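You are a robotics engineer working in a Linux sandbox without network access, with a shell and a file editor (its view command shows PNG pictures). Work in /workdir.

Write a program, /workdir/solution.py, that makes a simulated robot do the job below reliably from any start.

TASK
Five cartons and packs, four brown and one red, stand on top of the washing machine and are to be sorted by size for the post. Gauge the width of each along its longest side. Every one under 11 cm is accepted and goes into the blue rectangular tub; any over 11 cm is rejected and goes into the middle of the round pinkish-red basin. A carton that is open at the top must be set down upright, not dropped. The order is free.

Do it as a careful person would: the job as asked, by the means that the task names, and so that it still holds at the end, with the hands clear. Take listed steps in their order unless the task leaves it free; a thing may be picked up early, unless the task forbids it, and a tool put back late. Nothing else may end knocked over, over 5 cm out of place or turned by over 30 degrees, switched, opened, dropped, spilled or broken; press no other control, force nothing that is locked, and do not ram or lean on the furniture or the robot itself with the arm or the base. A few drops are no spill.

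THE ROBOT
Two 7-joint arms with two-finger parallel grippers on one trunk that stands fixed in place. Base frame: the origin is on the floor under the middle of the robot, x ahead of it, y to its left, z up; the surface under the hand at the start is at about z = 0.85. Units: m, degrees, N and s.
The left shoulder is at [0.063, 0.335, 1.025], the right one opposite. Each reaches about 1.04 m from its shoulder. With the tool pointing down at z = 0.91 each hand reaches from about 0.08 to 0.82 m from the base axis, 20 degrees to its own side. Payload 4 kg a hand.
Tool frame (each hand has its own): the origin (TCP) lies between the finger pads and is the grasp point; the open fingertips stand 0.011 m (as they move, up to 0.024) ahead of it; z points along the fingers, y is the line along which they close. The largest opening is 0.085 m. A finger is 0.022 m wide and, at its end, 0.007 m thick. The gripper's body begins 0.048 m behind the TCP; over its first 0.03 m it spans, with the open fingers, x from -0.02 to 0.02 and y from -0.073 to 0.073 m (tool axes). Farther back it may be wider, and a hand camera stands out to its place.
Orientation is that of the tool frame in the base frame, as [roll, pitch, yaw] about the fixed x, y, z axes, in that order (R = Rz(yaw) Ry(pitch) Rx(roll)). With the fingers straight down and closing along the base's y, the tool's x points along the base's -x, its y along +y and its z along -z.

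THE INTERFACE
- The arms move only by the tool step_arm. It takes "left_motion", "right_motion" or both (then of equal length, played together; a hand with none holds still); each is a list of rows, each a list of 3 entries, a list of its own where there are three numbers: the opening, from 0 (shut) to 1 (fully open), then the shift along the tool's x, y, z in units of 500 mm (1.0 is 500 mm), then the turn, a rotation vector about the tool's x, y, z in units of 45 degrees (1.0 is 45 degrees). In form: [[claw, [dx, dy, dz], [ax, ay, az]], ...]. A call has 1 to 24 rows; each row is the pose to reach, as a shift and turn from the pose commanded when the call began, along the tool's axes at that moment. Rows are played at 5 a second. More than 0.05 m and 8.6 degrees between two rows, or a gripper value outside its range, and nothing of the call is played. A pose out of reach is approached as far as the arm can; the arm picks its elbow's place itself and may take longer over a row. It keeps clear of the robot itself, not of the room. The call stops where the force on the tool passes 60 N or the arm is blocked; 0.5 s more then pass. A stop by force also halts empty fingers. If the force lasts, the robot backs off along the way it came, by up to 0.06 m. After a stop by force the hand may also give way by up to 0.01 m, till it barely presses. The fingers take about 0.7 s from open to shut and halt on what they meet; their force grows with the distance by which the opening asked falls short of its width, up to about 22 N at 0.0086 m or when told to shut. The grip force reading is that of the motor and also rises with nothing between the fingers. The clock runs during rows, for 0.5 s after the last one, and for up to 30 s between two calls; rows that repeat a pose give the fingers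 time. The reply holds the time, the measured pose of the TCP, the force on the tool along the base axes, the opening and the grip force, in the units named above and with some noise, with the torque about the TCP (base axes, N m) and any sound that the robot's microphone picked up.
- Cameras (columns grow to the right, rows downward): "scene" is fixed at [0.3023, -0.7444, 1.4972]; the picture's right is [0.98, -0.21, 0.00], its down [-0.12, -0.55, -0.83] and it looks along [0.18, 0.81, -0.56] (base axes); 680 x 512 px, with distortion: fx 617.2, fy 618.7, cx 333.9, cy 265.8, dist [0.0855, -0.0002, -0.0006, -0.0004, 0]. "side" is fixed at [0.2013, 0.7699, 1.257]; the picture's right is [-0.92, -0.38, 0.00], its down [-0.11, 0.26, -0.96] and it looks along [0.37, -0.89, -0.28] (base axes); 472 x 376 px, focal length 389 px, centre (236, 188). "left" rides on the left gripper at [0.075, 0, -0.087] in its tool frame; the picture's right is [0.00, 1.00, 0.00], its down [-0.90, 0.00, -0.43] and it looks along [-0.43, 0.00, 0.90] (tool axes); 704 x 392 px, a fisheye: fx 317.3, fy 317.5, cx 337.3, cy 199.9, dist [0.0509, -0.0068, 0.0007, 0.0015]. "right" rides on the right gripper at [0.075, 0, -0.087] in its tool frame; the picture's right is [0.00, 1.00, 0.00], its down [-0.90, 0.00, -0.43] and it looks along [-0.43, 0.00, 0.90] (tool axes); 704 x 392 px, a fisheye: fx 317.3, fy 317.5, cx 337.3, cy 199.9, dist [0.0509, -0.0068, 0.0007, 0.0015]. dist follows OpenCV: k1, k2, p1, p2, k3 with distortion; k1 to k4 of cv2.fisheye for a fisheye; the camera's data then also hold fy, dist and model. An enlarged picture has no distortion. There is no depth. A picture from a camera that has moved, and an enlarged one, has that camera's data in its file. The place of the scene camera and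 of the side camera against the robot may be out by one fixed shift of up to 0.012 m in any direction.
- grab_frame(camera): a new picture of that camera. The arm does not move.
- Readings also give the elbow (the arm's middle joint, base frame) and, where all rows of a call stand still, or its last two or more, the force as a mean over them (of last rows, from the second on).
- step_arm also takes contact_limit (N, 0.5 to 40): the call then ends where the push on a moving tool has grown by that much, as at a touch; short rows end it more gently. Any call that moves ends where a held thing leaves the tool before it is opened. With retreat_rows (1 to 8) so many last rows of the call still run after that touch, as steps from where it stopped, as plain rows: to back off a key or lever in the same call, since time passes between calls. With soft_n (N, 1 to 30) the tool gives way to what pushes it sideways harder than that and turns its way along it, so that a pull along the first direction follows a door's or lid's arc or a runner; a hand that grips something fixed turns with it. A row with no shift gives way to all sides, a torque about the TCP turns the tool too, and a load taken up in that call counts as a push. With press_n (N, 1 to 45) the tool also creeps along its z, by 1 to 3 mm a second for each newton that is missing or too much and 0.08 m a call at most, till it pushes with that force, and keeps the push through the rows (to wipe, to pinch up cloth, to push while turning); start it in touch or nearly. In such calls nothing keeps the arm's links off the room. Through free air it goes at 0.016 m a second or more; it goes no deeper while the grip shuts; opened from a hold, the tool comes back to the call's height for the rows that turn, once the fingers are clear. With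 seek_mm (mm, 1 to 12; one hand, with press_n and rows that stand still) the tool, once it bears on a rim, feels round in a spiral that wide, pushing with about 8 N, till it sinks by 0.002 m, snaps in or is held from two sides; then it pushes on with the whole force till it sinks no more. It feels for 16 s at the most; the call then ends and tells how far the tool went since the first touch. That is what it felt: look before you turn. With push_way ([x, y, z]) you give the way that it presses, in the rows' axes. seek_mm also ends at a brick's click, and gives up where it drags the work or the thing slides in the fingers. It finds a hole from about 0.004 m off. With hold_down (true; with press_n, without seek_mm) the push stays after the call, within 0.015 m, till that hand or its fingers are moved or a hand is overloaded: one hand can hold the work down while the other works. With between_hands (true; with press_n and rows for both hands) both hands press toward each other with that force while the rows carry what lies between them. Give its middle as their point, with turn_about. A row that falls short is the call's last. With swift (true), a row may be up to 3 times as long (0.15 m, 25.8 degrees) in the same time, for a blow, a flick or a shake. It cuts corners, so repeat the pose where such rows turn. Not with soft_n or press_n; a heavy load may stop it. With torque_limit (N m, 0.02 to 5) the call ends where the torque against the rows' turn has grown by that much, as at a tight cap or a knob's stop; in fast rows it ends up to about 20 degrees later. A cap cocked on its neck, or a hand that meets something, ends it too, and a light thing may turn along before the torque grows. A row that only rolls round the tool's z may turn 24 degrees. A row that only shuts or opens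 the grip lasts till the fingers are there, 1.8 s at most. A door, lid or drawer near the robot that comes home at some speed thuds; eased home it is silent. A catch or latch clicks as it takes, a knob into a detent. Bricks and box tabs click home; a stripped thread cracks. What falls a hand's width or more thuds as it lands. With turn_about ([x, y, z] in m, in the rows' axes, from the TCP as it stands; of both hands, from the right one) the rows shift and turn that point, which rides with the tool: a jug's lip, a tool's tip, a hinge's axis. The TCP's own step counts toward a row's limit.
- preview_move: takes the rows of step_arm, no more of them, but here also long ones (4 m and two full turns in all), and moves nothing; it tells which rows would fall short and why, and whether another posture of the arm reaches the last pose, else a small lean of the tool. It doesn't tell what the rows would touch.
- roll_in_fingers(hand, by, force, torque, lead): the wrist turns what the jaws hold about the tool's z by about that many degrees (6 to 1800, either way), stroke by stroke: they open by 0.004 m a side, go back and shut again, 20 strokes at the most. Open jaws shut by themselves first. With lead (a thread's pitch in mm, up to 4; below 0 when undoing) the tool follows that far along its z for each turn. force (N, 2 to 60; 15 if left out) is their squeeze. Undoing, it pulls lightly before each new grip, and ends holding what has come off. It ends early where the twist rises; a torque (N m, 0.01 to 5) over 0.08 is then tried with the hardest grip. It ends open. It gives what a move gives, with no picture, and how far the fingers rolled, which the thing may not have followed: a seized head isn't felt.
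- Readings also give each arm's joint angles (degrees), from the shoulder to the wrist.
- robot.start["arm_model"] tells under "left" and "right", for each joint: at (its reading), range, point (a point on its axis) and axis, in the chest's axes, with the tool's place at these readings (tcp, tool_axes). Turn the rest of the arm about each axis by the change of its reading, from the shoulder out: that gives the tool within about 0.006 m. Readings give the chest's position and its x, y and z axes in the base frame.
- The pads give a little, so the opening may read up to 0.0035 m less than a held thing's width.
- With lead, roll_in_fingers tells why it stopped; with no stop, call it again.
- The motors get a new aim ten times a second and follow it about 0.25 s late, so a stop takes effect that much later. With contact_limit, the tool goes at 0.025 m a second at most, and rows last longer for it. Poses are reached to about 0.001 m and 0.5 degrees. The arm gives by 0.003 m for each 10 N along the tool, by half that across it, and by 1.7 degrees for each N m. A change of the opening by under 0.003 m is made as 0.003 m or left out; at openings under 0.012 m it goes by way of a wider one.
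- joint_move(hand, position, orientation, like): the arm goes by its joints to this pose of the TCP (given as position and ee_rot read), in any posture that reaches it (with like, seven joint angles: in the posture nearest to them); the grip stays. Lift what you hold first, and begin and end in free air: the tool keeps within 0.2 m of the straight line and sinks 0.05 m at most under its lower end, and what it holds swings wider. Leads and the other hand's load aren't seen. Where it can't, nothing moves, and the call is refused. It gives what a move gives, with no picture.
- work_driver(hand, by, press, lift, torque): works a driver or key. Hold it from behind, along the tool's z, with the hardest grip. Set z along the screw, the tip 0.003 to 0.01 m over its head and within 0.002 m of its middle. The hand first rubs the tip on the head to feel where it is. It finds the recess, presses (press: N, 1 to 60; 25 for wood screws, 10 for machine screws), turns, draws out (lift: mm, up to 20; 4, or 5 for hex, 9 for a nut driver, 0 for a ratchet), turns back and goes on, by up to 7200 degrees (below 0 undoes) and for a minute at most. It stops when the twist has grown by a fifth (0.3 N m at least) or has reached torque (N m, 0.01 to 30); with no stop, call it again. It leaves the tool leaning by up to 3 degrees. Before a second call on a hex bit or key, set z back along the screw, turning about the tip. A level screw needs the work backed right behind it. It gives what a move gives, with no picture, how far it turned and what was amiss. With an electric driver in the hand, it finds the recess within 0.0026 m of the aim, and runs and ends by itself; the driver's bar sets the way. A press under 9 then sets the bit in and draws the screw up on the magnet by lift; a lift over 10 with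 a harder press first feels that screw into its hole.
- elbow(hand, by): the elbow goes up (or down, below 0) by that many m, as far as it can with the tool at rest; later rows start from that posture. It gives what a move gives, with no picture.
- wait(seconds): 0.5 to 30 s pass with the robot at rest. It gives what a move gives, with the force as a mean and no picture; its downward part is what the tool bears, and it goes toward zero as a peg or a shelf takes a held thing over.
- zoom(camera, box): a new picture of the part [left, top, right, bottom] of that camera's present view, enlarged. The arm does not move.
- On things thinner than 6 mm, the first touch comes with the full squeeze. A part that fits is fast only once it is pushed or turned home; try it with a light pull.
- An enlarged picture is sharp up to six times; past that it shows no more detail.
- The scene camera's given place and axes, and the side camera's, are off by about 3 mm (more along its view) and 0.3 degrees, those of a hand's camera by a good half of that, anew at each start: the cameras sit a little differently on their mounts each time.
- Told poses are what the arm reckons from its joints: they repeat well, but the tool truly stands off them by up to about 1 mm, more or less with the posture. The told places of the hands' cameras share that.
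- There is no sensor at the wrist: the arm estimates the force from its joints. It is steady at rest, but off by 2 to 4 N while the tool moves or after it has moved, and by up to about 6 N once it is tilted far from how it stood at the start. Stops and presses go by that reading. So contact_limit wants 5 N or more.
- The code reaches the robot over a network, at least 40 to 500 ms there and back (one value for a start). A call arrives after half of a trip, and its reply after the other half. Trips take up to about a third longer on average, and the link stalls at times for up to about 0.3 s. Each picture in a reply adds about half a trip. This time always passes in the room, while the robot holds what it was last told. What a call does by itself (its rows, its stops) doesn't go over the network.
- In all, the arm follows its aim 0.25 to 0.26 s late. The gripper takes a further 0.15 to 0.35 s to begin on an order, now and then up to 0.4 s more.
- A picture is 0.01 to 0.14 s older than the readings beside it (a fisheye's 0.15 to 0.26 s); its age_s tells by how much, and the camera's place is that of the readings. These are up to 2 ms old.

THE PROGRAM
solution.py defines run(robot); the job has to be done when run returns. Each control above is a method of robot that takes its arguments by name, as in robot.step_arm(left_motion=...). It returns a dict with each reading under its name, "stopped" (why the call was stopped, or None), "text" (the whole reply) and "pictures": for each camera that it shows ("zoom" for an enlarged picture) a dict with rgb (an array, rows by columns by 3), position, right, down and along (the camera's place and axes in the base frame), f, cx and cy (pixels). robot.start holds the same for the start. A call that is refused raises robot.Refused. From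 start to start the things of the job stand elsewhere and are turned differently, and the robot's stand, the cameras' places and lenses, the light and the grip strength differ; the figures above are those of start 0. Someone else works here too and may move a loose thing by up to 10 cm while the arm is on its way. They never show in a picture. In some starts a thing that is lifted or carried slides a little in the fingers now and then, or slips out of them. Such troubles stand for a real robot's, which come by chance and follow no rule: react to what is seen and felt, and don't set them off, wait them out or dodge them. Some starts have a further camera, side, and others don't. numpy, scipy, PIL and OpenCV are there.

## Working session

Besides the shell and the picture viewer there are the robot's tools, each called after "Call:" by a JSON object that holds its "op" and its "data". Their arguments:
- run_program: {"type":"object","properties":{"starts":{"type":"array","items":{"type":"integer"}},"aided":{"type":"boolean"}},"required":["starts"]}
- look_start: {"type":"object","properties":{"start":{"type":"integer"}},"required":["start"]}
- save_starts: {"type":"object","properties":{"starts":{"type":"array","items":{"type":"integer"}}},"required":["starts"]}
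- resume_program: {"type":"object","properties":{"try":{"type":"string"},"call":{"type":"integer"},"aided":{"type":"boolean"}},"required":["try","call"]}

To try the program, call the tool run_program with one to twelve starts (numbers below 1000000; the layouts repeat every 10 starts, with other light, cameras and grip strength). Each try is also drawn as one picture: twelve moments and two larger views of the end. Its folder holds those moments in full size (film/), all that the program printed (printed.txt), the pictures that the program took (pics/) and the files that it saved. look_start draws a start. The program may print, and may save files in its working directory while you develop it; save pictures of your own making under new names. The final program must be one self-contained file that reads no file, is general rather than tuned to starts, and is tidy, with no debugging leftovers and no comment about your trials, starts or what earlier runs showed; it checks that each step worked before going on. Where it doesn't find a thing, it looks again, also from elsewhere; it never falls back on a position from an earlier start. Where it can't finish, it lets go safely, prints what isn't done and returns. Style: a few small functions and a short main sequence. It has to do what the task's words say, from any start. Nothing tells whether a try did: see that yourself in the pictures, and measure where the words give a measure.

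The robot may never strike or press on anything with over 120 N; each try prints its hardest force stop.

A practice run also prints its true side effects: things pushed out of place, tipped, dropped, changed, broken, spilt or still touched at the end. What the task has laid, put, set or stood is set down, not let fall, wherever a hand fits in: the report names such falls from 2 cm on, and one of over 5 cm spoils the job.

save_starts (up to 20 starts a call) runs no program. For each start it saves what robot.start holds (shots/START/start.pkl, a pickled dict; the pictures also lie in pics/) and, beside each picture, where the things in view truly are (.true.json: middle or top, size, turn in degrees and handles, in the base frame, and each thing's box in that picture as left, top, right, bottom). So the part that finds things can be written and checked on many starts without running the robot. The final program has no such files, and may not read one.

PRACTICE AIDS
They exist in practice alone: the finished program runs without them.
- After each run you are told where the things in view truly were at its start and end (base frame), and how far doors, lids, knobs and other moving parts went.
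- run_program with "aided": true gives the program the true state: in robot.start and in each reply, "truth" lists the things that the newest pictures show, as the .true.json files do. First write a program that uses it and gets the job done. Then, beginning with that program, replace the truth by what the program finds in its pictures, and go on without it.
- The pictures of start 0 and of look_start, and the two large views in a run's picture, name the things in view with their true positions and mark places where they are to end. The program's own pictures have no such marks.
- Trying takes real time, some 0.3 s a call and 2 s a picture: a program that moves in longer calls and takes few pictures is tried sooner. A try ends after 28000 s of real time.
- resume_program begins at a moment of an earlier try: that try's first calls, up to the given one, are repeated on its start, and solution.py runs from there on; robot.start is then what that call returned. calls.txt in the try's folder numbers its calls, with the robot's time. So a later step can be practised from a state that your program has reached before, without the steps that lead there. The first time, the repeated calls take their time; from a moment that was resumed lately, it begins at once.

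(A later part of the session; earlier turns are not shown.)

Call:
{"op": "run_program", "data": {"starts": [0,8,9], "aided": true}}

```text
start 0: the program ran to its end; ended at 276 s after 140 calls; force stops 0; side effects: none; picture: runs/007_start0/film.png
truly, at the start (base frame, m): tea box middle [0.476, -0.089, 0.889], turned 156.0 degrees; plastic basin middle [0.806, 0.021, 0.899], turned -85.0 degrees; bean seed box middle [0.492, 0.082, 0.86], turned -166.0 degrees; plastic tub middle [0.49, -0.23, 0.877], turned 0.0 degrees; pea seed box middle [0.563, 0.227, 0.86], turned 1.0 degrees; carrot seed box middle [0.614, 0.053, 0.86], turned -90.0 degrees; poppy seed parcel middle [0.395, 0.079, 0.884], turned 73.0 degrees; washing machine power button middle [0.359, -0.178, 0.76], slid to -0.0 (shut 0.0, open 0.002); washing machine program dial middle [0.351, -0.023, 0.776], turned to -0.0 degrees (shut 0.0, open 315.0); washing machine soap drawer middle [0.442, 0.158, 0.77], slid to 0.0 (shut 0.0, open 0.2); paper cup middle [0.69, -0.235, 0.898], turned -10.0 degrees
truly, at the end (base frame, m): tea box middle [0.81, 0.019, 0.904], turned 157.0 degrees; plastic basin middle [0.809, 0.018, 0.899], turned -85.0 degrees; bean seed box middle [0.493, -0.23, 0.864], turned 180.0 degrees; plastic tub middle [0.491, -0.23, 0.877], turned 0.0 degrees; pea seed box middle [0.438, -0.23, 0.864], turned 0.0 degrees; carrot seed box middle [0.477, -0.23, 0.884], turned 0.0 degrees; poppy seed parcel middle [0.547, -0.229, 0.888], turned 90.0 degrees; bottle cap middle [0.72, -0.388, 1.064], turned -20.0 degrees; small water bottle middle [0.72, -0.388, 0.964], turned -20.0 degrees; paper cup middle [0.69, -0.235, 0.898], turned -10.0 degrees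; metal trivet middle [0.725, -0.215, 0.854], turned 4.0 degrees; washing machine soap drawer middle [0.442, 0.158, 0.77], slid to 0.0 (shut 0.0, open 0.2); washing machine power button middle [0.359, -0.178, 0.76], slid to -0.0 (shut 0.0, open 0.002)
truly, parts that move: washing machine power button slides from 0 (shut) to 2 (open) mm: -0 at the start, -0 to -0 on the way, -0 at the end; washing machine program dial turns from 0 (shut) to 315 (open) degrees: -0 at the start, -0 to -0 on the way, -0 at the end; washing machine soap drawer slides from 0 (shut) to 200 (open) mm: 0 at the start, 0 to 0 on the way, 0 at the end

start 8: the program ran to its end; ended at 302 s after 147 calls; force stops 0; side effects: none; picture: runs/007_start8/film.png
truly, at the start (base frame, m): tea box middle [0.493, -0.088, 0.889], turned -3.0 degrees; plastic basin middle [0.841, 0.127, 0.899], turned 86.0 degrees; bean seed box middle [0.477, 0.148, 0.86], turned -114.0 degrees; plastic tub middle [0.514, -0.234, 0.877], turned 177.0 degrees; pea seed box middle [0.576, 0.178, 0.86], turned 180.0 degrees; carrot seed box middle [0.641, 0.032, 0.86], turned 176.0 degrees; poppy seed parcel middle [0.526, 0.054, 0.884], turned 148.0 degrees; washing machine program dial middle [0.401, -0.023, 0.776], turned to -0.0 degrees (shut 0.0, open 315.0); washing machine power button middle [0.409, -0.178, 0.76], slid to -0.0 (shut 0.0, open 0.002); washing machine soap drawer middle [0.492, 0.158, 0.77], slid to 0.0 (shut 0.0, open 0.2); washing machine start button middle [0.409, -0.283, 0.76], slid to -0.0 (shut 0.0, open 0.002)
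truly, at the end (base frame, m): tea box middle [0.844, 0.128, 0.905], turned -15.0 degrees; plastic basin middle [0.844, 0.128, 0.899], turned 86.0 degrees; bean seed box middle [0.526, -0.24, 0.864], turned 178.0 degrees; plastic tub middle [0.515, -0.236, 0.877], turned 178.0 degrees; pea seed box middle [0.471, -0.236, 0.864], turned 177.0 degrees; carrot seed box middle [0.469, -0.238, 0.884], turned 178.0 degrees; poppy seed parcel middle [0.577, -0.24, 0.888], turned 88.0 degrees; bottle cap middle [0.77, -0.388, 1.064], turned -20.0 degrees; small water bottle middle [0.77, -0.388, 0.964], turned -20.0 degrees; paper cup middle [0.74, -0.235, 0.898], turned -10.0 degrees; washing machine start button middle [0.409, -0.283, 0.76], slid to -0.0 (shut 0.0, open 0.002); washing machine soap drawer middle [0.492, 0.158, 0.77], slid to 0.0 (shut 0.0, open 0.2); washing machine power button middle [0.409, -0.178, 0.76], slid to -0.0 (shut 0.0, open 0.002); metal trivet middle [0.775, -0.215, 0.854], turned 4.0 degrees
truly, parts that move: washing machine program dial turns from 0 (shut) to 315 (open) degrees: -0 at the start, -0 to -0 on the way, -0 at the end; washing machine power button slides from 0 (shut) to 2 (open) mm: -0 at the start, -0 to -0 on the way, -0 at the end; washing machine soap drawer slides from 0 (shut) to 200 (open) mm: 0 at the start, 0 to 0 on the way, 0 at the end; washing machine start button slides from 0 (shut) to 2 (open) mm: -0 at the start, -0 to -0 on the way, -0 at the end

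start 9: the program ran to its end; ended at 405 s after 201 calls; force stops 0; side effects: none; picture: runs/007_start9/film.png
truly, at the start (base frame, m): tea box middle [0.54, -0.07, 0.889], turned 0.0 degrees; plastic basin middle [0.879, 0.079, 0.899], turned -179.0 degrees; bean seed box middle [0.503, 0.229, 0.86], turned 30.0 degrees; plastic tub middle [0.57, -0.225, 0.877], turned -92.0 degrees; pea seed box middle [0.691, 0.249, 0.86], turned 101.0 degrees; carrot seed box middle [0.645, 0.05, 0.86], turned -157.0 degrees; poppy seed parcel middle [0.519, 0.03, 0.884], turned -63.0 degrees; washing machine program dial middle [0.401, -0.023, 0.776], turned to -0.0 degrees (shut 0.0, open 315.0); washing machine soap drawer middle [0.492, 0.158, 0.77], slid to 0.0 (shut 0.0, open 0.2); paper cup middle [0.74, -0.235, 0.898], turned -10.0 degrees; bottle cap middle [0.77, -0.388, 1.064], turned -20.0 degrees; metal trivet middle [0.775, -0.215, 0.854], turned 4.0 degrees; small water bottle middle [0.77, -0.388, 0.964], turned -20.0 degrees
truly, at the end (base frame, m): tea box middle [0.881, 0.082, 0.905], turned -17.0 degrees; plastic basin middle [0.881, 0.081, 0.899], turned -178.0 degrees; bean seed box middle [0.572, -0.206, 0.884], turned -93.0 degrees; plastic tub middle [0.571, -0.225, 0.877], turned -93.0 degrees; pea seed box middle [0.574, -0.172, 0.864], turned 88.0 degrees; carrot seed box middle [0.571, -0.226, 0.864], turned -93.0 degrees; poppy seed parcel middle [0.569, -0.284, 0.888], turned -3.0 degrees; bottle cap middle [0.77, -0.388, 1.064], turned -20.0 degrees; small water bottle middle [0.77, -0.388, 0.964], turned -20.0 degrees; paper cup middle [0.74, -0.235, 0.898], turned -10.0 degrees; washing machine soap drawer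 middle [0.492, 0.158, 0.77], slid to 0.0 (shut 0.0, open 0.2); metal trivet middle [0.775, -0.215, 0.854], turned 4.0 degrees
truly, parts that move: washing machine program dial turns from 0 (shut) to 315 (open) degrees: -0 at the start, -0 to -0 on the way, -0 at the end; washing machine soap drawer slides from 0 (shut) to 200 (open) mm: 0 at the start, 0 to 0 on the way, 0 at the end; washing machine start button slides from 0 (shut) to 2 (open) mm: -0 at the start, -0 to -0 on the way, -0 at the end
```

```bash
cd /workdir && ls runs/007_start9 && cut -c1-230 runs/007_start9/details.txt | grep -v '^     ' | head -150
```

```text
calls.txt
details.txt
film
film.png
log.pkl
pics
printed.txt
solution.py
survey 3 top [ 0.395 -0.325] missing [0, 0]
PLAN brown xy [0.518 0.03 ] yaw 117 size [68. 45. 67.] base 0.850 | poppy seed parcel err [-1.  0.] 0.2 left 180 0 0.022 room 0.016 -> [0.5  0.06] 0.850 cpu 0.6
   look 4 reach_for brown xy [0.517 0.032] yaw 117 size [68. 45. 67.] base 0.850 | poppy seed parcel err [-2.  2.] -0.0 shift 2.0/15 agree 0.88
   look 5 reach_for brown xy [0.517 0.031] yaw 117 size [67. 48. 67.] base 0.850 | poppy seed parcel err [-2.  1.] 0.0 shift 0.5/8 agree 0.79
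   look 6 reach_for brown xy [0.517 0.03 ] yaw 116 size [67. 48. 67.] base 0.850 | poppy seed parcel err [-2.  0.] -1.4 shift 1.2/10 agree 0.56
   truth deliver poppy seed parcel [0.519, 0.03, 0.884] -63.0 -> [0.501, 0.058, 0.884] -63.0 tilt 0 [0.85, 0.918]
   look 7 deliver brown xy [0.498 0.06 ] yaw 117 size [71. 52. 67.] base 0.850 | poppy seed parcel err [-3.  2.] 0.1 shift 2.1/25 agree 0.77
survey 11 top [ 0.395 -0.325] missing [0, 0]
PLAN brown xy [0.499 0.059] yaw 117 size [67. 46. 66.] base 0.850 | poppy seed parcel err [-2.  1.] 0.4 right 90 0 0.022 room 0.018 -> [ 0.5688 -0.2874] 0.854 cpu 0.3
   look 12 reach_for brown xy [0.502 0.059] yaw 117 size [67. 46. 66.] base 0.850 | poppy seed parcel err [1. 1.] -0.2 shift 2.3/15 agree 0.90
   look 13 reach_for brown xy [0.501 0.057] yaw 117 size [71. 47. 66.] base 0.850 | poppy seed parcel err [ 0. -1.] 0.1 shift 2.2/8 agree 0.86
   look 14 reach_for brown xy [0.498 0.052] yaw 116 size [71. 47. 66.] base 0.850 | poppy seed parcel err [-3. -6.] -0.6 shift 5.7/10 agree 0.68
   truth deliver poppy seed parcel [0.501, 0.058, 0.884] -63.0 -> [0.569, -0.284, 0.986] -3.0 tilt 1 [0.952, 1.021]
   look 15 deliver tub xy [ 0.573 -0.224] yaw 87 size [200. 140.  55.] base 0.850 | plastic tub err [3. 1.] -0.9 shift 2.4/22 agree 0.98
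   truth deliver poppy seed parcel [0.569, -0.284, 0.986] -3.0 -> [0.569, -0.284, 0.888] -3.0 tilt 0 [0.854, 0.922]
   look 16 deliver brown xy [ 0.57  -0.283] yaw -182 size [74. 49. 66.] base 0.855 | poppy seed parcel err [1. 1.] 0.6 shift 2.9/25 agree 0.83
## a brown carton of 7.3 cm is in the tub
survey 20 top [ 0.395 -0.325] missing [0, 0]
PLAN red xy [ 0.539 -0.067] yaw 180 size [134.  65.  83.] base 0.850 | tea box err [-1.  3.] 0.0 left 0 -35 0.014 room 0.005 -> [0.8812 0.0855] 0.865 cpu 0.7
   look 21 reach_for red xy [ 0.54  -0.066] yaw 180 size [134.  65.  83.] base 0.850 | tea box err [-0.  4.] 0.2 shift 1.3/15 agree 0.86
   look 22 reach_for red xy [ 0.54  -0.066] yaw 180 size [133.  65.  83.] base 0.850 | tea box err [0. 4.] 0.0 shift 0.3/8 agree 0.87
   look 23 reach_for red xy [ 0.542 -0.066] yaw 180 size [133.  65.  83.] base 0.850 | tea box err [2. 4.] 0.2 shift 1.8/10 agree 0.93
   truth deliver tea box [0.54, -0.07, 0.889] 0.0 -> [0.882, 0.083, 1.004] -17.0 tilt 0 [0.964, 1.043]
   look 24 deliver basin xy [0.895 0.074] yaw 120 size [240. 240.  99.] base 0.850 | plastic basin err [16. -5.] 29.1 shift 18.1/22 agree 0.94
   truth deliver tea box [0.882, 0.083, 1.004] -17.0 -> [0.881, 0.082, 0.905] -17.0 tilt 4 [0.863, 0.947]
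   truth deliver plastic basin [0.879, 0.079, 0.899] -179.0 -> [0.881, 0.081, 0.899] -178.0 tilt 0 [0.85, 0.949]
   look 25 deliver red xy [0.88  0.085] yaw 163 size [134.  66.  83.] base 0.871 | tea box err [-1.  3.] 0.0 shift 1.3/25 agree 0.75
## a red carton of 13.4 cm is in the basin
survey 29 top [ 0.395 -0.325] missing [0, 0]
PLAN brown xy [0.644 0.052] yaw 113 size [68. 49. 18.] base 0.850 | carrot seed box err [-1.  2.] -0.3 left 180 0 0.022 room 0.051 -> [0.58 0.06] 0.850 cpu 2.8
   look 30 reach_for brown xy [0.644 0.051] yaw 112 size [68. 49. 18.] base 0.850 | carrot seed box err [-1.  1.] -0.9 shift 1.7/15 agree 0.65
   look 31 reach_for brown xy [0.644 0.051] yaw 113 size [71. 52. 18.] base 0.850 | carrot seed box err [-1.  1.] -0.1 shift 0.5/8 agree 0.67
   look 32 reach_for brown xy [0.644 0.05 ] yaw 113 size [71. 52. 18.] base 0.850 | carrot seed box err [-1.  0.] 0.2 shift 0.5/10 agree 0.68
   truth deliver carrot seed box [0.645, 0.05, 0.86] -157.0 -> [0.581, 0.059, 0.86] -158.0 tilt 0 [0.85, 0.87]
   look 33 deliver brown xy [0.58 0.06] yaw 112 size [70. 52. 18.] base 0.850 | carrot seed box err [-1.  1.] 0.3 shift 1.1/25 agree 0.66
survey 37 top [ 0.395 -0.325] missing [0, 0]
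PLAN brown xy [0.58  0.061] yaw 112 size [67. 49. 19.] base 0.850 | carrot seed box err [-1.  2.] 0.4 right 90 0 0.022 room 0.078 -> [ 0.5716 -0.2282] 0.854 cpu 0.3
   look 38 reach_for brown xy [0.582 0.057] yaw 113 size [67. 49. 19.] base 0.850 | carrot seed box err [ 1. -2.] 1.1 shift 4.4/15 agree 0.63
   look 39 reach_for brown xy [0.581 0.057] yaw 112 size [72. 52. 19.] base 0.850 | carrot seed box err [ 0. -2.] 0.1 shift 1.0/8 agree 0.63
   look 40 reach_for brown xy [0.58  0.056] yaw 112 size [72. 52. 19.] base 0.850 | carrot seed box err [-1. -3.] -0.1 shift 1.5/10 agree 0.63
   truth deliver carrot seed box [0.581, 0.059, 0.86] -158.0 -> [0.572, -0.226, 0.95] -92.0 tilt 0 [0.94, 0.96]
   look 41 deliver tub xy [ 0.573 -0.221] yaw 88 size [200. 140.  55.] base 0.850 | plastic tub err [3. 4.] 0.5 shift 6.5/22 agree 0.98
   truth deliver carrot seed box [0.572, -0.226, 0.95] -92.0 -> [0.571, -0.226, 0.864] -92.0 tilt 0 [0.854, 0.874]
   look 42 deliver brown xy [ 0.573 -0.227] yaw -181 size [70. 51. 19.] base 0.854 | carrot seed box err [ 2. -1.] 1.2 shift 2.4/25 agree 0.46
## a brown carton of 7.0 cm is in the tub
survey 46 top [ 0.395 -0.325] missing [0, 0]
PLAN brown xy [0.689 0.251] yaw 191 size [69. 50. 19.] base 0.850 | pea seed box err [-2.  2.] 0.1 left 90 20 0.022 room 0.081 -> [ 0.574  -0.1695] 0.854 cpu 1.1
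   look 47 reach_for brown xy [0.689 0.251] yaw 192 size [69. 50. 19.] base 0.850 | pea seed box err [-2.  2.] 0.6 shift 0.5/15 agree 0.70
   look 48 reach_for brown xy [0.689 0.25 ] yaw 191 size [70. 51. 19.] base 0.850 | pea seed box err [-2.  1.] 0.4 shift 0.7/8 agree 0.72
   look 49 reach_for brown xy [0.69  0.249] yaw 191 size [70. 51. 19.] base 0.850 | pea seed box err [-1.  0.] 0.4 shift 0.9/10 agree 0.68
   truth deliver pea seed box [0.691, 0.249, 0.86] 101.0 -> [0.575, -0.173, 0.952] 88.0 tilt 1 [0.941, 0.962]
   look 50 deliver tub xy [ 0.57  -0.231] yaw 88 size [200. 140.  55.] base 0.850 | plastic tub err [ 0. -6.] -0.0 shift 3.8/22 agree 0.93
   truth deliver pea seed box [0.575, -0.173, 0.952] 88.0 -> [0.574, -0.172, 0.864] 88.0 tilt 0 [0.854, 0.874]
   look 51 deliver brown xy [ 0.572 -0.179] yaw 177 size [70. 51. 19.] base 0.854 | pea seed box err [-2. -7.] -0.8 shift 8.8/25 agree 0.27
## a brown carton of 7.0 cm is in the tub
survey 55 top [ 0.395 -0.325] missing [0, 0]
PLAN brown xy [0.5   0.232] yaw 121 size [69. 51. 22.] base 0.850 | bean seed box err [-3.  3.] 0.6 left 90 -20 0.022 room 0.231 -> [ 0.5729 -0.2075] 0.874 cpu 1.0
   look 56 reach_for brown xy [0.503 0.231] yaw 120 size [69. 51. 22.] base 0.850 | bean seed box err [0. 2.] 0.3 shift 3.2/15 agree 0.65
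   look 57 reach_for brown xy [0.503 0.231] yaw 121 size [69. 51. 22.] base 0.850 | bean seed box err [0. 2.] 0.8 shift 0.4/8 agree 0.64
   look 58 reach_for brown xy [0.503 0.23 ] yaw 121 size [69. 51. 22.] base 0.850 | bean seed box err [0. 1.] 0.9 shift 0.6/10 agree 0.61
   truth deliver bean seed box [0.503, 0.229, 0.86] 30.0 -> [0.572, -0.206, 0.951] -93.0 tilt 1 [0.941, 0.962]
   look 59 deliver tub xy [ 0.571 -0.226] yaw 87 size [200. 140.  55.] base 0.850 | plastic tub err [ 0. -1.] 0.4 shift 1.2/22 agree 0.98
   truth deliver bean seed box [0.572, -0.206, 0.951] -93.0 -> [0.572, -0.206, 0.884] -93.0 tilt 0 [0.874, 0.894]
   look 60 deliver brown xy [ 0.572 -0.207] yaw -3 size [70. 52. 22.] base 0.875 | bean seed box err [ 0. -1.] -0.1 shift 1.4/25 agree 0.62
## a brown carton of 7.0 cm is in the tub
survey 64 top [ 0.395 -0.325] missing [0, 0]
```

View /workdir/runs/007_start9/film.png

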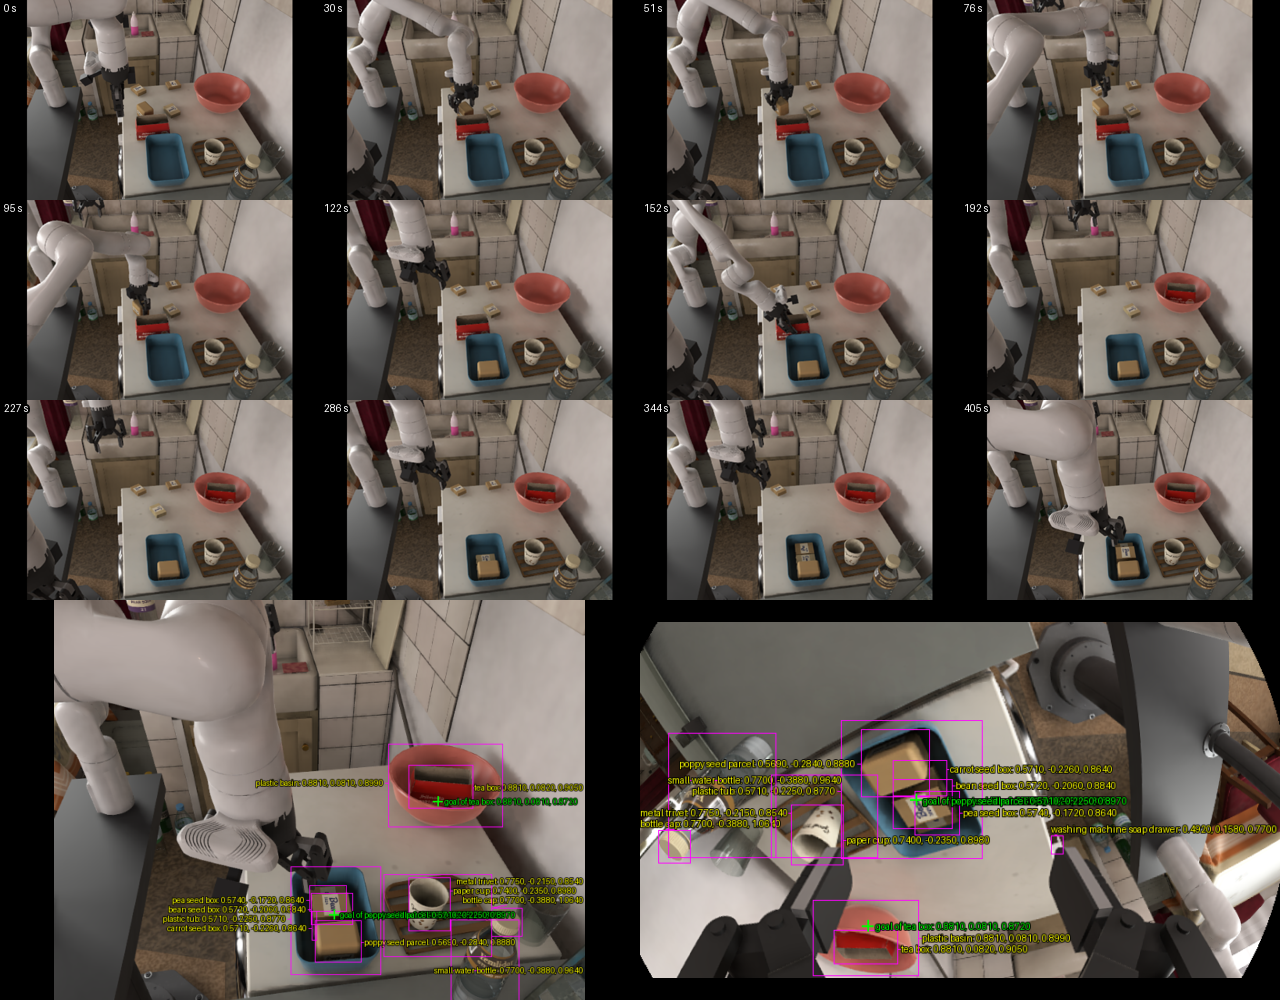

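```bash
cd /workdir && sed -n '/PLAN red/,/is in the basin/p' runs/007_start9/details.txt | cut -c1-220; echo; sed -n '/PLAN brown xy .0.689/,/is in the tub/p' runs/007_start9/details.txt | cut -c1-220
```

```text
PLAN red xy [ 0.539 -0.067] yaw 180 size [134.  65.  83.] base 0.850 | tea box err [-1.  3.] 0.0 left 0 -35 0.014 room 0.005 -> [0.8812 0.0855] 0.865 cpu 0.7
      133.6 transfer/run r 8 [0.2983, -0.4788, 1.1502] ask 0.0850 open 0.0849 sq 0.1 F [1.1, 0.6, 0.6] 
      138.7 reach_for/transfer l 19 [0.5399, -0.0671, 1.0034] ask 0.0792 open 0.08 sq 0.1 F [-1.0, 0.0, -0.5] 
   look 21 reach_for red xy [ 0.54  -0.066] yaw 180 size [134.  65.  83.] base 0.850 | tea box err [-0.  4.] 0.2 shift 1.3/15 agree 0.86
      142.3 reach_for/transfer l 10 [0.5404, -0.0669, 0.9681] ask 0.0792 open 0.08 sq 0.0 F [-1.3, -0.2, -0.9] 
   look 22 reach_for red xy [ 0.54  -0.066] yaw 180 size [133.  65.  83.] base 0.850 | tea box err [0. 4.] 0.0 shift 0.3/8 agree 0.87
      144.4 reach_for/transfer l 6 [0.5398, -0.0659, 0.9584] ask 0.0795 open 0.08 sq 0.1 F [-1.9, 0.4, 0.8] 
      148.1 reach_for/transfer l 15 [0.5402, -0.0663, 0.9308] ask 0.0795 open 0.08 sq 0.1 F [-0.4, 0.4, 1.0] 
      151.8 reach_for/transfer l 15 [0.5408, -0.0655, 0.9052] ask 0.0795 open 0.08 sq 0.0 F [-0.5, 0.2, 0.9] 
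   look 23 reach_for red xy [ 0.542 -0.066] yaw 180 size [133.  65.  83.] base 0.850 | tea box err [2. 4.] 0.2 shift 1.8/10 agree 0.93
      154.5 jaws/take l 4 [0.5403, -0.0666, 0.9081] ask 0.0645 open 0.0657 sq 3.5 F [-1.1, 0.0, 4.5] 
      156.3 jaws/clench l 4 [0.5404, -0.0664, 0.9083] ask 0.0613 open 0.0651 sq 11.5 F [-2.6, 1.6, 4.8] 
      158.4 carry/deliver l 7 [0.5402, -0.066, 1.0201] ask 0.0613 open 0.0648 sq 10.8 F [-2.1, 1.4, -1.4] 
      162.2 carry/deliver l 15 [0.8819, 0.0839, 1.022] ask 0.0613 open 0.0648 sq 10.4 F [-2.4, 2.4, -1.7] 
   truth deliver tea box [0.54, -0.07, 0.889] 0.0 -> [0.882, 0.083, 1.004] -17.0 tilt 0 [0.964, 1.043]
   look 24 deliver basin xy [0.895 0.074] yaw 120 size [240. 240.  99.] base 0.850 | plastic basin err [16. -5.] 29.1 shift 18.1/22 agree 0.94
      165.7 touch_down/set_down l 13 [0.8823, 0.0863, 0.9687] ask 0.0613 open 0.0648 sq 10.2 F [-0.1, 0.8, -2.2] 
      168.1 touch_down/set_down l 9 [0.8815, 0.0852, 0.9356] ask 0.0613 open 0.0648 sq 10.3 F [-3.8, 0.7, -3.0] 
      170.3 touch_down/set_down l 21 [0.8818, 0.0851, 0.9253] ask 0.0613 open 0.0648 sq 10.2 F [-1.9, 1.3, -0.7] stopped in row 8 (left hand): the force on the tool changed by as much as was asked; the commanded pose now
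      172.3 jaws/let_go l 4 [0.8818, 0.085, 0.9258] ask 0.0728 open 0.0728 sq 0.2 F [-1.8, 1.6, -0.6] 
      174.3 let_go/deliver l 7 [0.8808, 0.0853, 1.0228] ask 0.0728 open 0.0728 sq 0.1 F [-1.7, 0.1, 0.5] 
   truth deliver tea box [0.882, 0.083, 1.004] -17.0 -> [0.881, 0.082, 0.905] -17.0 tilt 4 [0.863, 0.947]
   truth deliver plastic basin [0.879, 0.079, 0.899] -179.0 -> [0.881, 0.081, 0.899] -178.0 tilt 0 [0.85, 0.949]
   look 25 deliver red xy [0.88  0.085] yaw 163 size [134.  66.  83.] base 0.871 | tea box err [-1.  3.] 0.0 shift 1.3/25 agree 0.75
## a red carton of 13.4 cm is in the basin

PLAN brown xy [0.689 0.251] yaw 191 size [69. 50. 19.] base 0.850 | pea seed box err [-2.  2.] 0.1 left 90 20 0.022 room 0.081 -> [ 0.574  -0.1695] 0.854 cpu 1.1
      298.6 transfer/run r 8 [0.2999, -0.4802, 1.1495] ask 0.0850 open 0.0853 sq 0.0 F [-0.5, 0.6, -0.2] 
      301.2 reach_for/transfer l 10 [0.6878, 0.2553, 0.9892] ask 0.0850 open 0.0849 sq 0.0 F [-1.7, 1.3, 0.4] 
   look 47 reach_for brown xy [0.689 0.251] yaw 192 size [69. 50. 19.] base 0.850 | pea seed box err [-2.  2.] 0.6 shift 0.5/15 agree 0.70
      306.1 reach_for/transfer l 20 [0.6886, 0.2551, 0.9036] ask 0.0850 open 0.0849 sq 0.0 F [-0.7, 0.2, 0.2] 
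   look 48 reach_for brown xy [0.689 0.25 ] yaw 191 size [70. 51. 19.] base 0.850 | pea seed box err [-2.  1.] 0.4 shift 0.7/8 agree 0.72
      308.3 reach_for/transfer l 6 [0.6887, 0.253, 0.8942] ask 0.0850 open 0.0849 sq 0.1 F [-1.0, 0.5, -0.2] 
      311.1 reach_for/transfer l 11 [0.6891, 0.2542, 0.8766] ask 0.0850 open 0.0849 sq 0.0 F [-1.5, 1.6, 1.4] 
   look 49 reach_for brown xy [0.69  0.249] yaw 191 size [70. 51. 19.] base 0.850 | pea seed box err [-1.  0.] 0.4 shift 0.9/10 agree 0.68
      313.2 jaws/take l 4 [0.6891, 0.2541, 0.8769] ask 0.0690 open 0.0698 sq 1.4 F [-1.6, 0.3, 2.0] 
      315.0 jaws/clench l 4 [0.6891, 0.2542, 0.8771] ask 0.0658 open 0.0691 sq 8.6 F [-2.2, 0.2, 5.2] 
      317.0 carry/deliver l 6 [0.6887, 0.2549, 0.9668] ask 0.0658 open 0.0691 sq 8.1 F [-0.8, -0.1, -1.4] 
      321.7 carry/deliver l 17 [0.5758, -0.1668, 0.9686] ask 0.0658 open 0.0691 sq 8.4 F [-1.2, 2.2, -1.5] 
   truth deliver pea seed box [0.691, 0.249, 0.86] 101.0 -> [0.575, -0.173, 0.952] 88.0 tilt 1 [0.941, 0.962]
   look 50 deliver tub xy [ 0.57  -0.231] yaw 88 size [200. 140.  55.] base 0.850 | plastic tub err [ 0. -6.] -0.0 shift 3.8/22 agree 0.93
      324.6 touch_down/set_down l 10 [0.5753, -0.1648, 0.9309] ask 0.0658 open 0.0691 sq 8.4 F [-3.5, 0.2, -0.2] 
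      327.2 touch_down/set_down l 10 [0.5738, -0.166, 0.8948] ask 0.0658 open 0.0691 sq 8.0 F [-0.4, 1.7, 0.9] 
      330.3 touch_down/set_down l 14 [0.5747, -0.1666, 0.8807] ask 0.0658 open 0.0691 sq 8.6 F [-2.4, 2.2, 0.5] stopped in row 12 (left hand): the force on the tool changed by as much as was asked; the commanded pose now
      332.1 jaws/let_go l 4 [0.5742, -0.1659, 0.8807] ask 0.0771 open 0.0775 sq 0.0 F [-2.5, 2.2, 0.1] 
      334.1 let_go/deliver l 7 [0.5739, -0.1656, 0.9667] ask 0.0771 open 0.0775 sq 0.0 F [-2.0, 0.0, 0.1] 
   truth deliver pea seed box [0.575, -0.173, 0.952] 88.0 -> [0.574, -0.172, 0.864] 88.0 tilt 0 [0.854, 0.874]
   look 51 deliver brown xy [ 0.572 -0.179] yaw 177 size [70. 51. 19.] base 0.854 | pea seed box err [-2. -7.] -0.8 shift 8.8/25 agree 0.27
## a brown carton of 7.0 cm is in the tub
```

```bash
cd /workdir && for s in 0 8; do echo == $s; grep -v '^     ' runs/007_start$s/details.txt | grep -v 'look.*reach_for' | cut -c1-200; done
```

```text
== 0
survey 3 top [ 0.361 -0.331] missing [0, 0]
PLAN brown xy [0.396 0.076] yaw 74 size [61. 45. 71.] base 0.850 | poppy seed parcel err [ 1. -3.] 0.7 right 90 0 0.022 room 0.044 -> [ 0.5511 -0.2295] 0.854 cpu 0.1
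   truth deliver poppy seed parcel [0.395, 0.079, 0.884] 73.0 -> [0.544, -0.23, 0.987] 90.0 tilt 1 [0.952, 1.021]
   look 7 deliver tub xy [ 0.489 -0.23 ] yaw 1 size [200. 140.  55.] base 0.850 | plastic tub err [-1. -0.] 0.6 shift 1.8/22 agree 0.94
   truth deliver poppy seed parcel [0.544, -0.23, 0.987] 90.0 -> [0.546, -0.229, 0.888] 90.0 tilt 0 [0.854, 0.922]
   look 8 deliver brown xy [ 0.553 -0.229] yaw -270 size [74. 50. 71.] base 0.855 | poppy seed parcel err [ 7. -0.] 0.0 shift 4.8/25 agree 0.62
## a brown carton of 7.3 cm is in the tub
survey 12 top [ 0.361 -0.331] missing [0, 0]
PLAN red xy [ 0.473 -0.093] yaw 156 size [132.  63.  84.] base 0.850 | tea box err [-3. -4.] 0.3 left 0 -30 0.022 room 0.009 -> [0.8082 0.0201] 0.865 cpu 0.1
   truth deliver tea box [0.476, -0.089, 0.889] 156.0 -> [0.81, 0.02, 1.007] 157.0 tilt 1 [0.968, 1.047]
   look 16 deliver basin xy [0.811 0.02 ] yaw 5 size [240. 240.  99.] base 0.850 | plastic basin err [ 5. -1.] 0.5 shift 2.5/22 agree 0.95
   truth deliver tea box [0.81, 0.02, 1.007] 157.0 -> [0.81, 0.019, 0.904] 157.0 tilt 0 [0.865, 0.943]
   truth deliver plastic basin [0.806, 0.021, 0.899] -85.0 -> [0.809, 0.018, 0.899] -85.0 tilt 0 [0.85, 0.949]
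   look 17 deliver red xy [0.808 0.017] yaw 157 size [137.  66.  84.] base 0.866 | tea box err [-2. -2.] -0.3 shift 3.1/25 agree 0.73
## a red carton of 13.7 cm is in the basin
survey 21 top [ 0.361 -0.331] missing [0, 0]
PLAN brown xy [0.493 0.081] yaw 103 size [62. 48. 24.] base 0.850 | bean seed box err [ 1. -1.] -1.4 right 90 0 0.022 room 0.056 -> [ 0.4983 -0.2296] 0.854 cpu 0.3
   truth deliver bean seed box [0.492, 0.082, 0.86] -166.0 -> [0.492, -0.231, 0.956] 180.0 tilt 0 [0.946, 0.966]
   look 25 deliver tub xy [ 0.489 -0.232] yaw -0 size [200. 140.  55.] base 0.850 | plastic tub err [-2. -2.] -0.3 shift 3.0/22 agree 0.94
   truth deliver bean seed box [0.492, -0.231, 0.956] 180.0 -> [0.493, -0.23, 0.864] -180.0 tilt 0 [0.854, 0.874]
   look 26 deliver brown xy [ 0.497 -0.231] yaw -270 size [70. 52. 24.] base 0.854 | bean seed box err [ 4. -1.] -0.3 shift 1.4/25 agree 0.30
## a brown carton of 7.0 cm is in the tub
survey 30 top [ 0.361 -0.331] missing [0, 0]
PLAN brown xy [0.563 0.226] yaw 90 size [62. 47. 24.] base 0.850 | pea seed box err [ 0. -1.] -1.0 left 90 0 0.022 room 0.079 -> [ 0.4413 -0.2296] 0.854 cpu 0.2
   truth deliver pea seed box [0.563, 0.227, 0.86] 1.0 -> [0.438, -0.23, 0.954] 0.0 tilt 0 [0.944, 0.964]
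   look 34 deliver tub xy [ 0.492 -0.233] yaw -0 size [200. 140.  55.] base 0.850 | plastic tub err [ 1. -3.] -0.0 shift 4.3/22 agree 0.94
   truth deliver pea seed box [0.438, -0.23, 0.954] 0.0 -> [0.438, -0.23, 0.864] 0.0 tilt 0 [0.854, 0.874]
   look 35 deliver brown xy [ 0.438 -0.23 ] yaw 90 size [70. 52. 24.] base 0.854 | pea seed box err [-0.  0.] 0.2 shift 1.3/25 agree 0.41
## a brown carton of 7.0 cm is in the tub
survey 39 top [ 0.361 -0.331] missing [0, 0]
PLAN brown xy [0.615 0.052] yaw 0 size [66. 44. 21.] base 0.850 | carrot seed box err [ 1. -1.] 0.0 left 90 -30 0.014 room 0.010 -> [ 0.4809 -0.2296] 0.878 cpu 1.7
   truth deliver carrot seed box [0.614, 0.053, 0.86] -90.0 -> [0.477, -0.23, 0.978] 0.0 tilt 0 [0.968, 0.989]
   look 43 deliver tub xy [ 0.487 -0.231] yaw 180 size [200. 140.  55.] base 0.850 | plastic tub err [-4. -1.] 0.5 shift 2.4/22 agree 0.87
   truth deliver carrot seed box [0.477, -0.23, 0.978] 0.0 -> [0.477, -0.23, 0.884] 0.0 tilt 0 [0.874, 0.894]
   look 44 deliver brown xy [ 0.476 -0.23 ] yaw 90 size [70. 53. 21.] base 0.875 | carrot seed box err [-1.  0.] -0.1 shift 0.2/25 agree 0.62
## a brown carton of 7.0 cm is in the tub
survey 48 top [ 0.361 -0.331] missing [0, 0]
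== 8
survey 3 top [ 0.392 -0.331] missing [0, 0]
PLAN brown xy [0.528 0.053] yaw -32 size [67. 47. 69.] base 0.850 | poppy seed parcel err [ 2. -1.] -0.0 right 270 0 0.022 room 0.021 -> [ 0.5773 -0.2407] 0.854 cpu 0.2
   truth deliver poppy seed parcel [0.526, 0.054, 0.884] 148.0 -> [0.575, -0.24, 0.986] 87.0 tilt 1 [0.951, 1.02]
   look 7 deliver tub xy [ 0.511 -0.231] yaw -4 size [200. 140.  55.] base 0.850 | plastic tub err [-3.  3.] -0.5 shift 7.9/22 agree 0.94
   truth deliver poppy seed parcel [0.575, -0.24, 0.986] 87.0 -> [0.576, -0.24, 0.888] 87.0 tilt 0 [0.854, 0.922]
   look 8 deliver brown xy [ 0.58 -0.24] yaw -454 size [74. 50. 69.] base 0.855 | poppy seed parcel err [ 4. -0.] -0.5 shift 3.2/25 agree 0.66
## a brown carton of 7.3 cm is in the tub
survey 12 top [ 0.392 -0.331] missing [0, 0]
PLAN red xy [ 0.494 -0.088] yaw 176 size [134.  63.  84.] base 0.850 | tea box err [1. 0.] -0.9 left 0 -30 0.022 room 0.018 -> [0.8459 0.127 ] 0.865 cpu 0.1
   truth deliver tea box [0.493, -0.088, 0.889] -3.0 -> [0.844, 0.129, 1.006] -15.0 tilt 1 [0.967, 1.046]
   look 16 deliver basin xy [0.851 0.124] yaw -0 size [240. 240.  99.] base 0.850 | plastic basin err [10. -3.] 3.6 shift 6.6/22 agree 0.94
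   truth deliver tea box [0.844, 0.129, 1.006] -15.0 -> [0.844, 0.128, 0.905] -15.0 tilt 0 [0.866, 0.945]
   truth deliver plastic basin [0.841, 0.127, 0.899] 86.0 -> [0.844, 0.128, 0.899] 86.0 tilt 0 [0.85, 0.949]
   look 17 deliver red xy [0.846 0.13 ] yaw 165 size [135.  66.  84.] base 0.868 | tea box err [2. 2.] -0.1 shift 2.7/25 agree 0.85
## a red carton of 13.5 cm is in the basin
survey 21 top [ 0.392 -0.331] missing [0, 0]
PLAN brown xy [0.48  0.146] yaw 156 size [70. 51. 17.] base 0.850 | bean seed box err [ 3. -2.] -0.2 right 90 0 0.022 room 0.020 -> [ 0.5237 -0.238 ] 0.854 cpu 0.5
   truth deliver bean seed box [0.477, 0.148, 0.86] -114.0 -> [0.524, -0.238, 0.952] 177.0 tilt 0 [0.942, 0.963]
   look 25 deliver tub xy [ 0.514 -0.232] yaw -3 size [200. 140.  55.] base 0.850 | plastic tub err [-0.  2.] -0.3 shift 5.9/22 agree 0.98
   truth deliver bean seed box [0.524, -0.238, 0.952] 177.0 -> [0.526, -0.238, 0.864] 177.0 tilt 0 [0.854, 0.874]
   truth deliver plastic tub [0.514, -0.234, 0.877] 177.0 -> [0.516, -0.234, 0.877] 176.0 tilt 0 [0.85, 0.905]
   truth deliver poppy seed parcel [0.576, -0.24, 0.888] 87.0 -> [0.578, -0.239, 0.888] 87.0 tilt 0 [0.854, 0.922]
   look 26 deliver brown xy [ 0.53  -0.235] yaw -271 size [70. 53. 17.] base 0.863 | bean seed box err [4. 3.] 1.6 shift 6.7/25 agree 0.32
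## a brown carton of 7.0 cm is in the tub
survey 30 top [ 0.392 -0.331] missing [0, 0]
PLAN brown xy [0.579 0.177] yaw 88 size [68. 51. 19.] base 0.850 | pea seed box err [ 3. -1.] -1.9 left 90 -30 0.022 room 0.064 -> [ 0.471  -0.2344] 0.854 cpu 2.8
   truth deliver pea seed box [0.576, 0.178, 0.86] 180.0 -> [0.473, -0.234, 0.951] 177.0 tilt 1 [0.941, 0.962]
   look 34 deliver tub xy [ 0.517 -0.237] yaw 176 size [200. 140.  55.] base 0.850 | plastic tub err [ 1. -3.] 0.2 shift 0.9/22 agree 0.42
   truth deliver bean seed box [0.526, -0.238, 0.864] 177.0 -> [0.526, -0.24, 0.864] 178.0 tilt 0 [0.854, 0.874]
   truth deliver pea seed box [0.473, -0.234, 0.951] 177.0 -> [0.471, -0.235, 0.864] 177.0 tilt 0 [0.854, 0.874]
   look 35 deliver brown xy [ 0.472 -0.237] yaw 88 size [70. 52. 19.] base 0.857 | pea seed box err [ 1. -2.] 0.7 shift 2.3/25 agree 0.56
## a brown carton of 7.0 cm is in the tub
survey 39 top [ 0.392 -0.331] missing [0, 0]
PLAN brown xy [0.644 0.03 ] yaw 86 size [66. 49. 20.] base 0.850 | carrot seed box err [ 3. -2.] -0.4 right 0 20 0.022 room 0.050 -> [ 0.467  -0.2375] 0.875 cpu 0.9
   truth deliver carrot seed box [0.641, 0.032, 0.86] 176.0 -> [0.469, -0.238, 0.951] 178.0 tilt 0 [0.941, 0.962]
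   look 43 deliver tub xy [ 0.516 -0.231] yaw -3 size [200. 140.  55.] base 0.850 | plastic tub err [1. 5.] -1.4 shift 8.4/22 agree 0.67
   truth deliver carrot seed box [0.469, -0.238, 0.951] 178.0 -> [0.469, -0.238, 0.884] 178.0 tilt 0 [0.874, 0.894]
   look 44 deliver brown xy [ 0.472 -0.238] yaw -271 size [69. 52. 20.] base 0.874 | carrot seed box err [3. 0.] 0.5 shift 3.0/25 agree 0.63
## a brown carton of 6.9 cm is in the tub
survey 48 top [ 0.392 -0.331] missing [0, 0]
```

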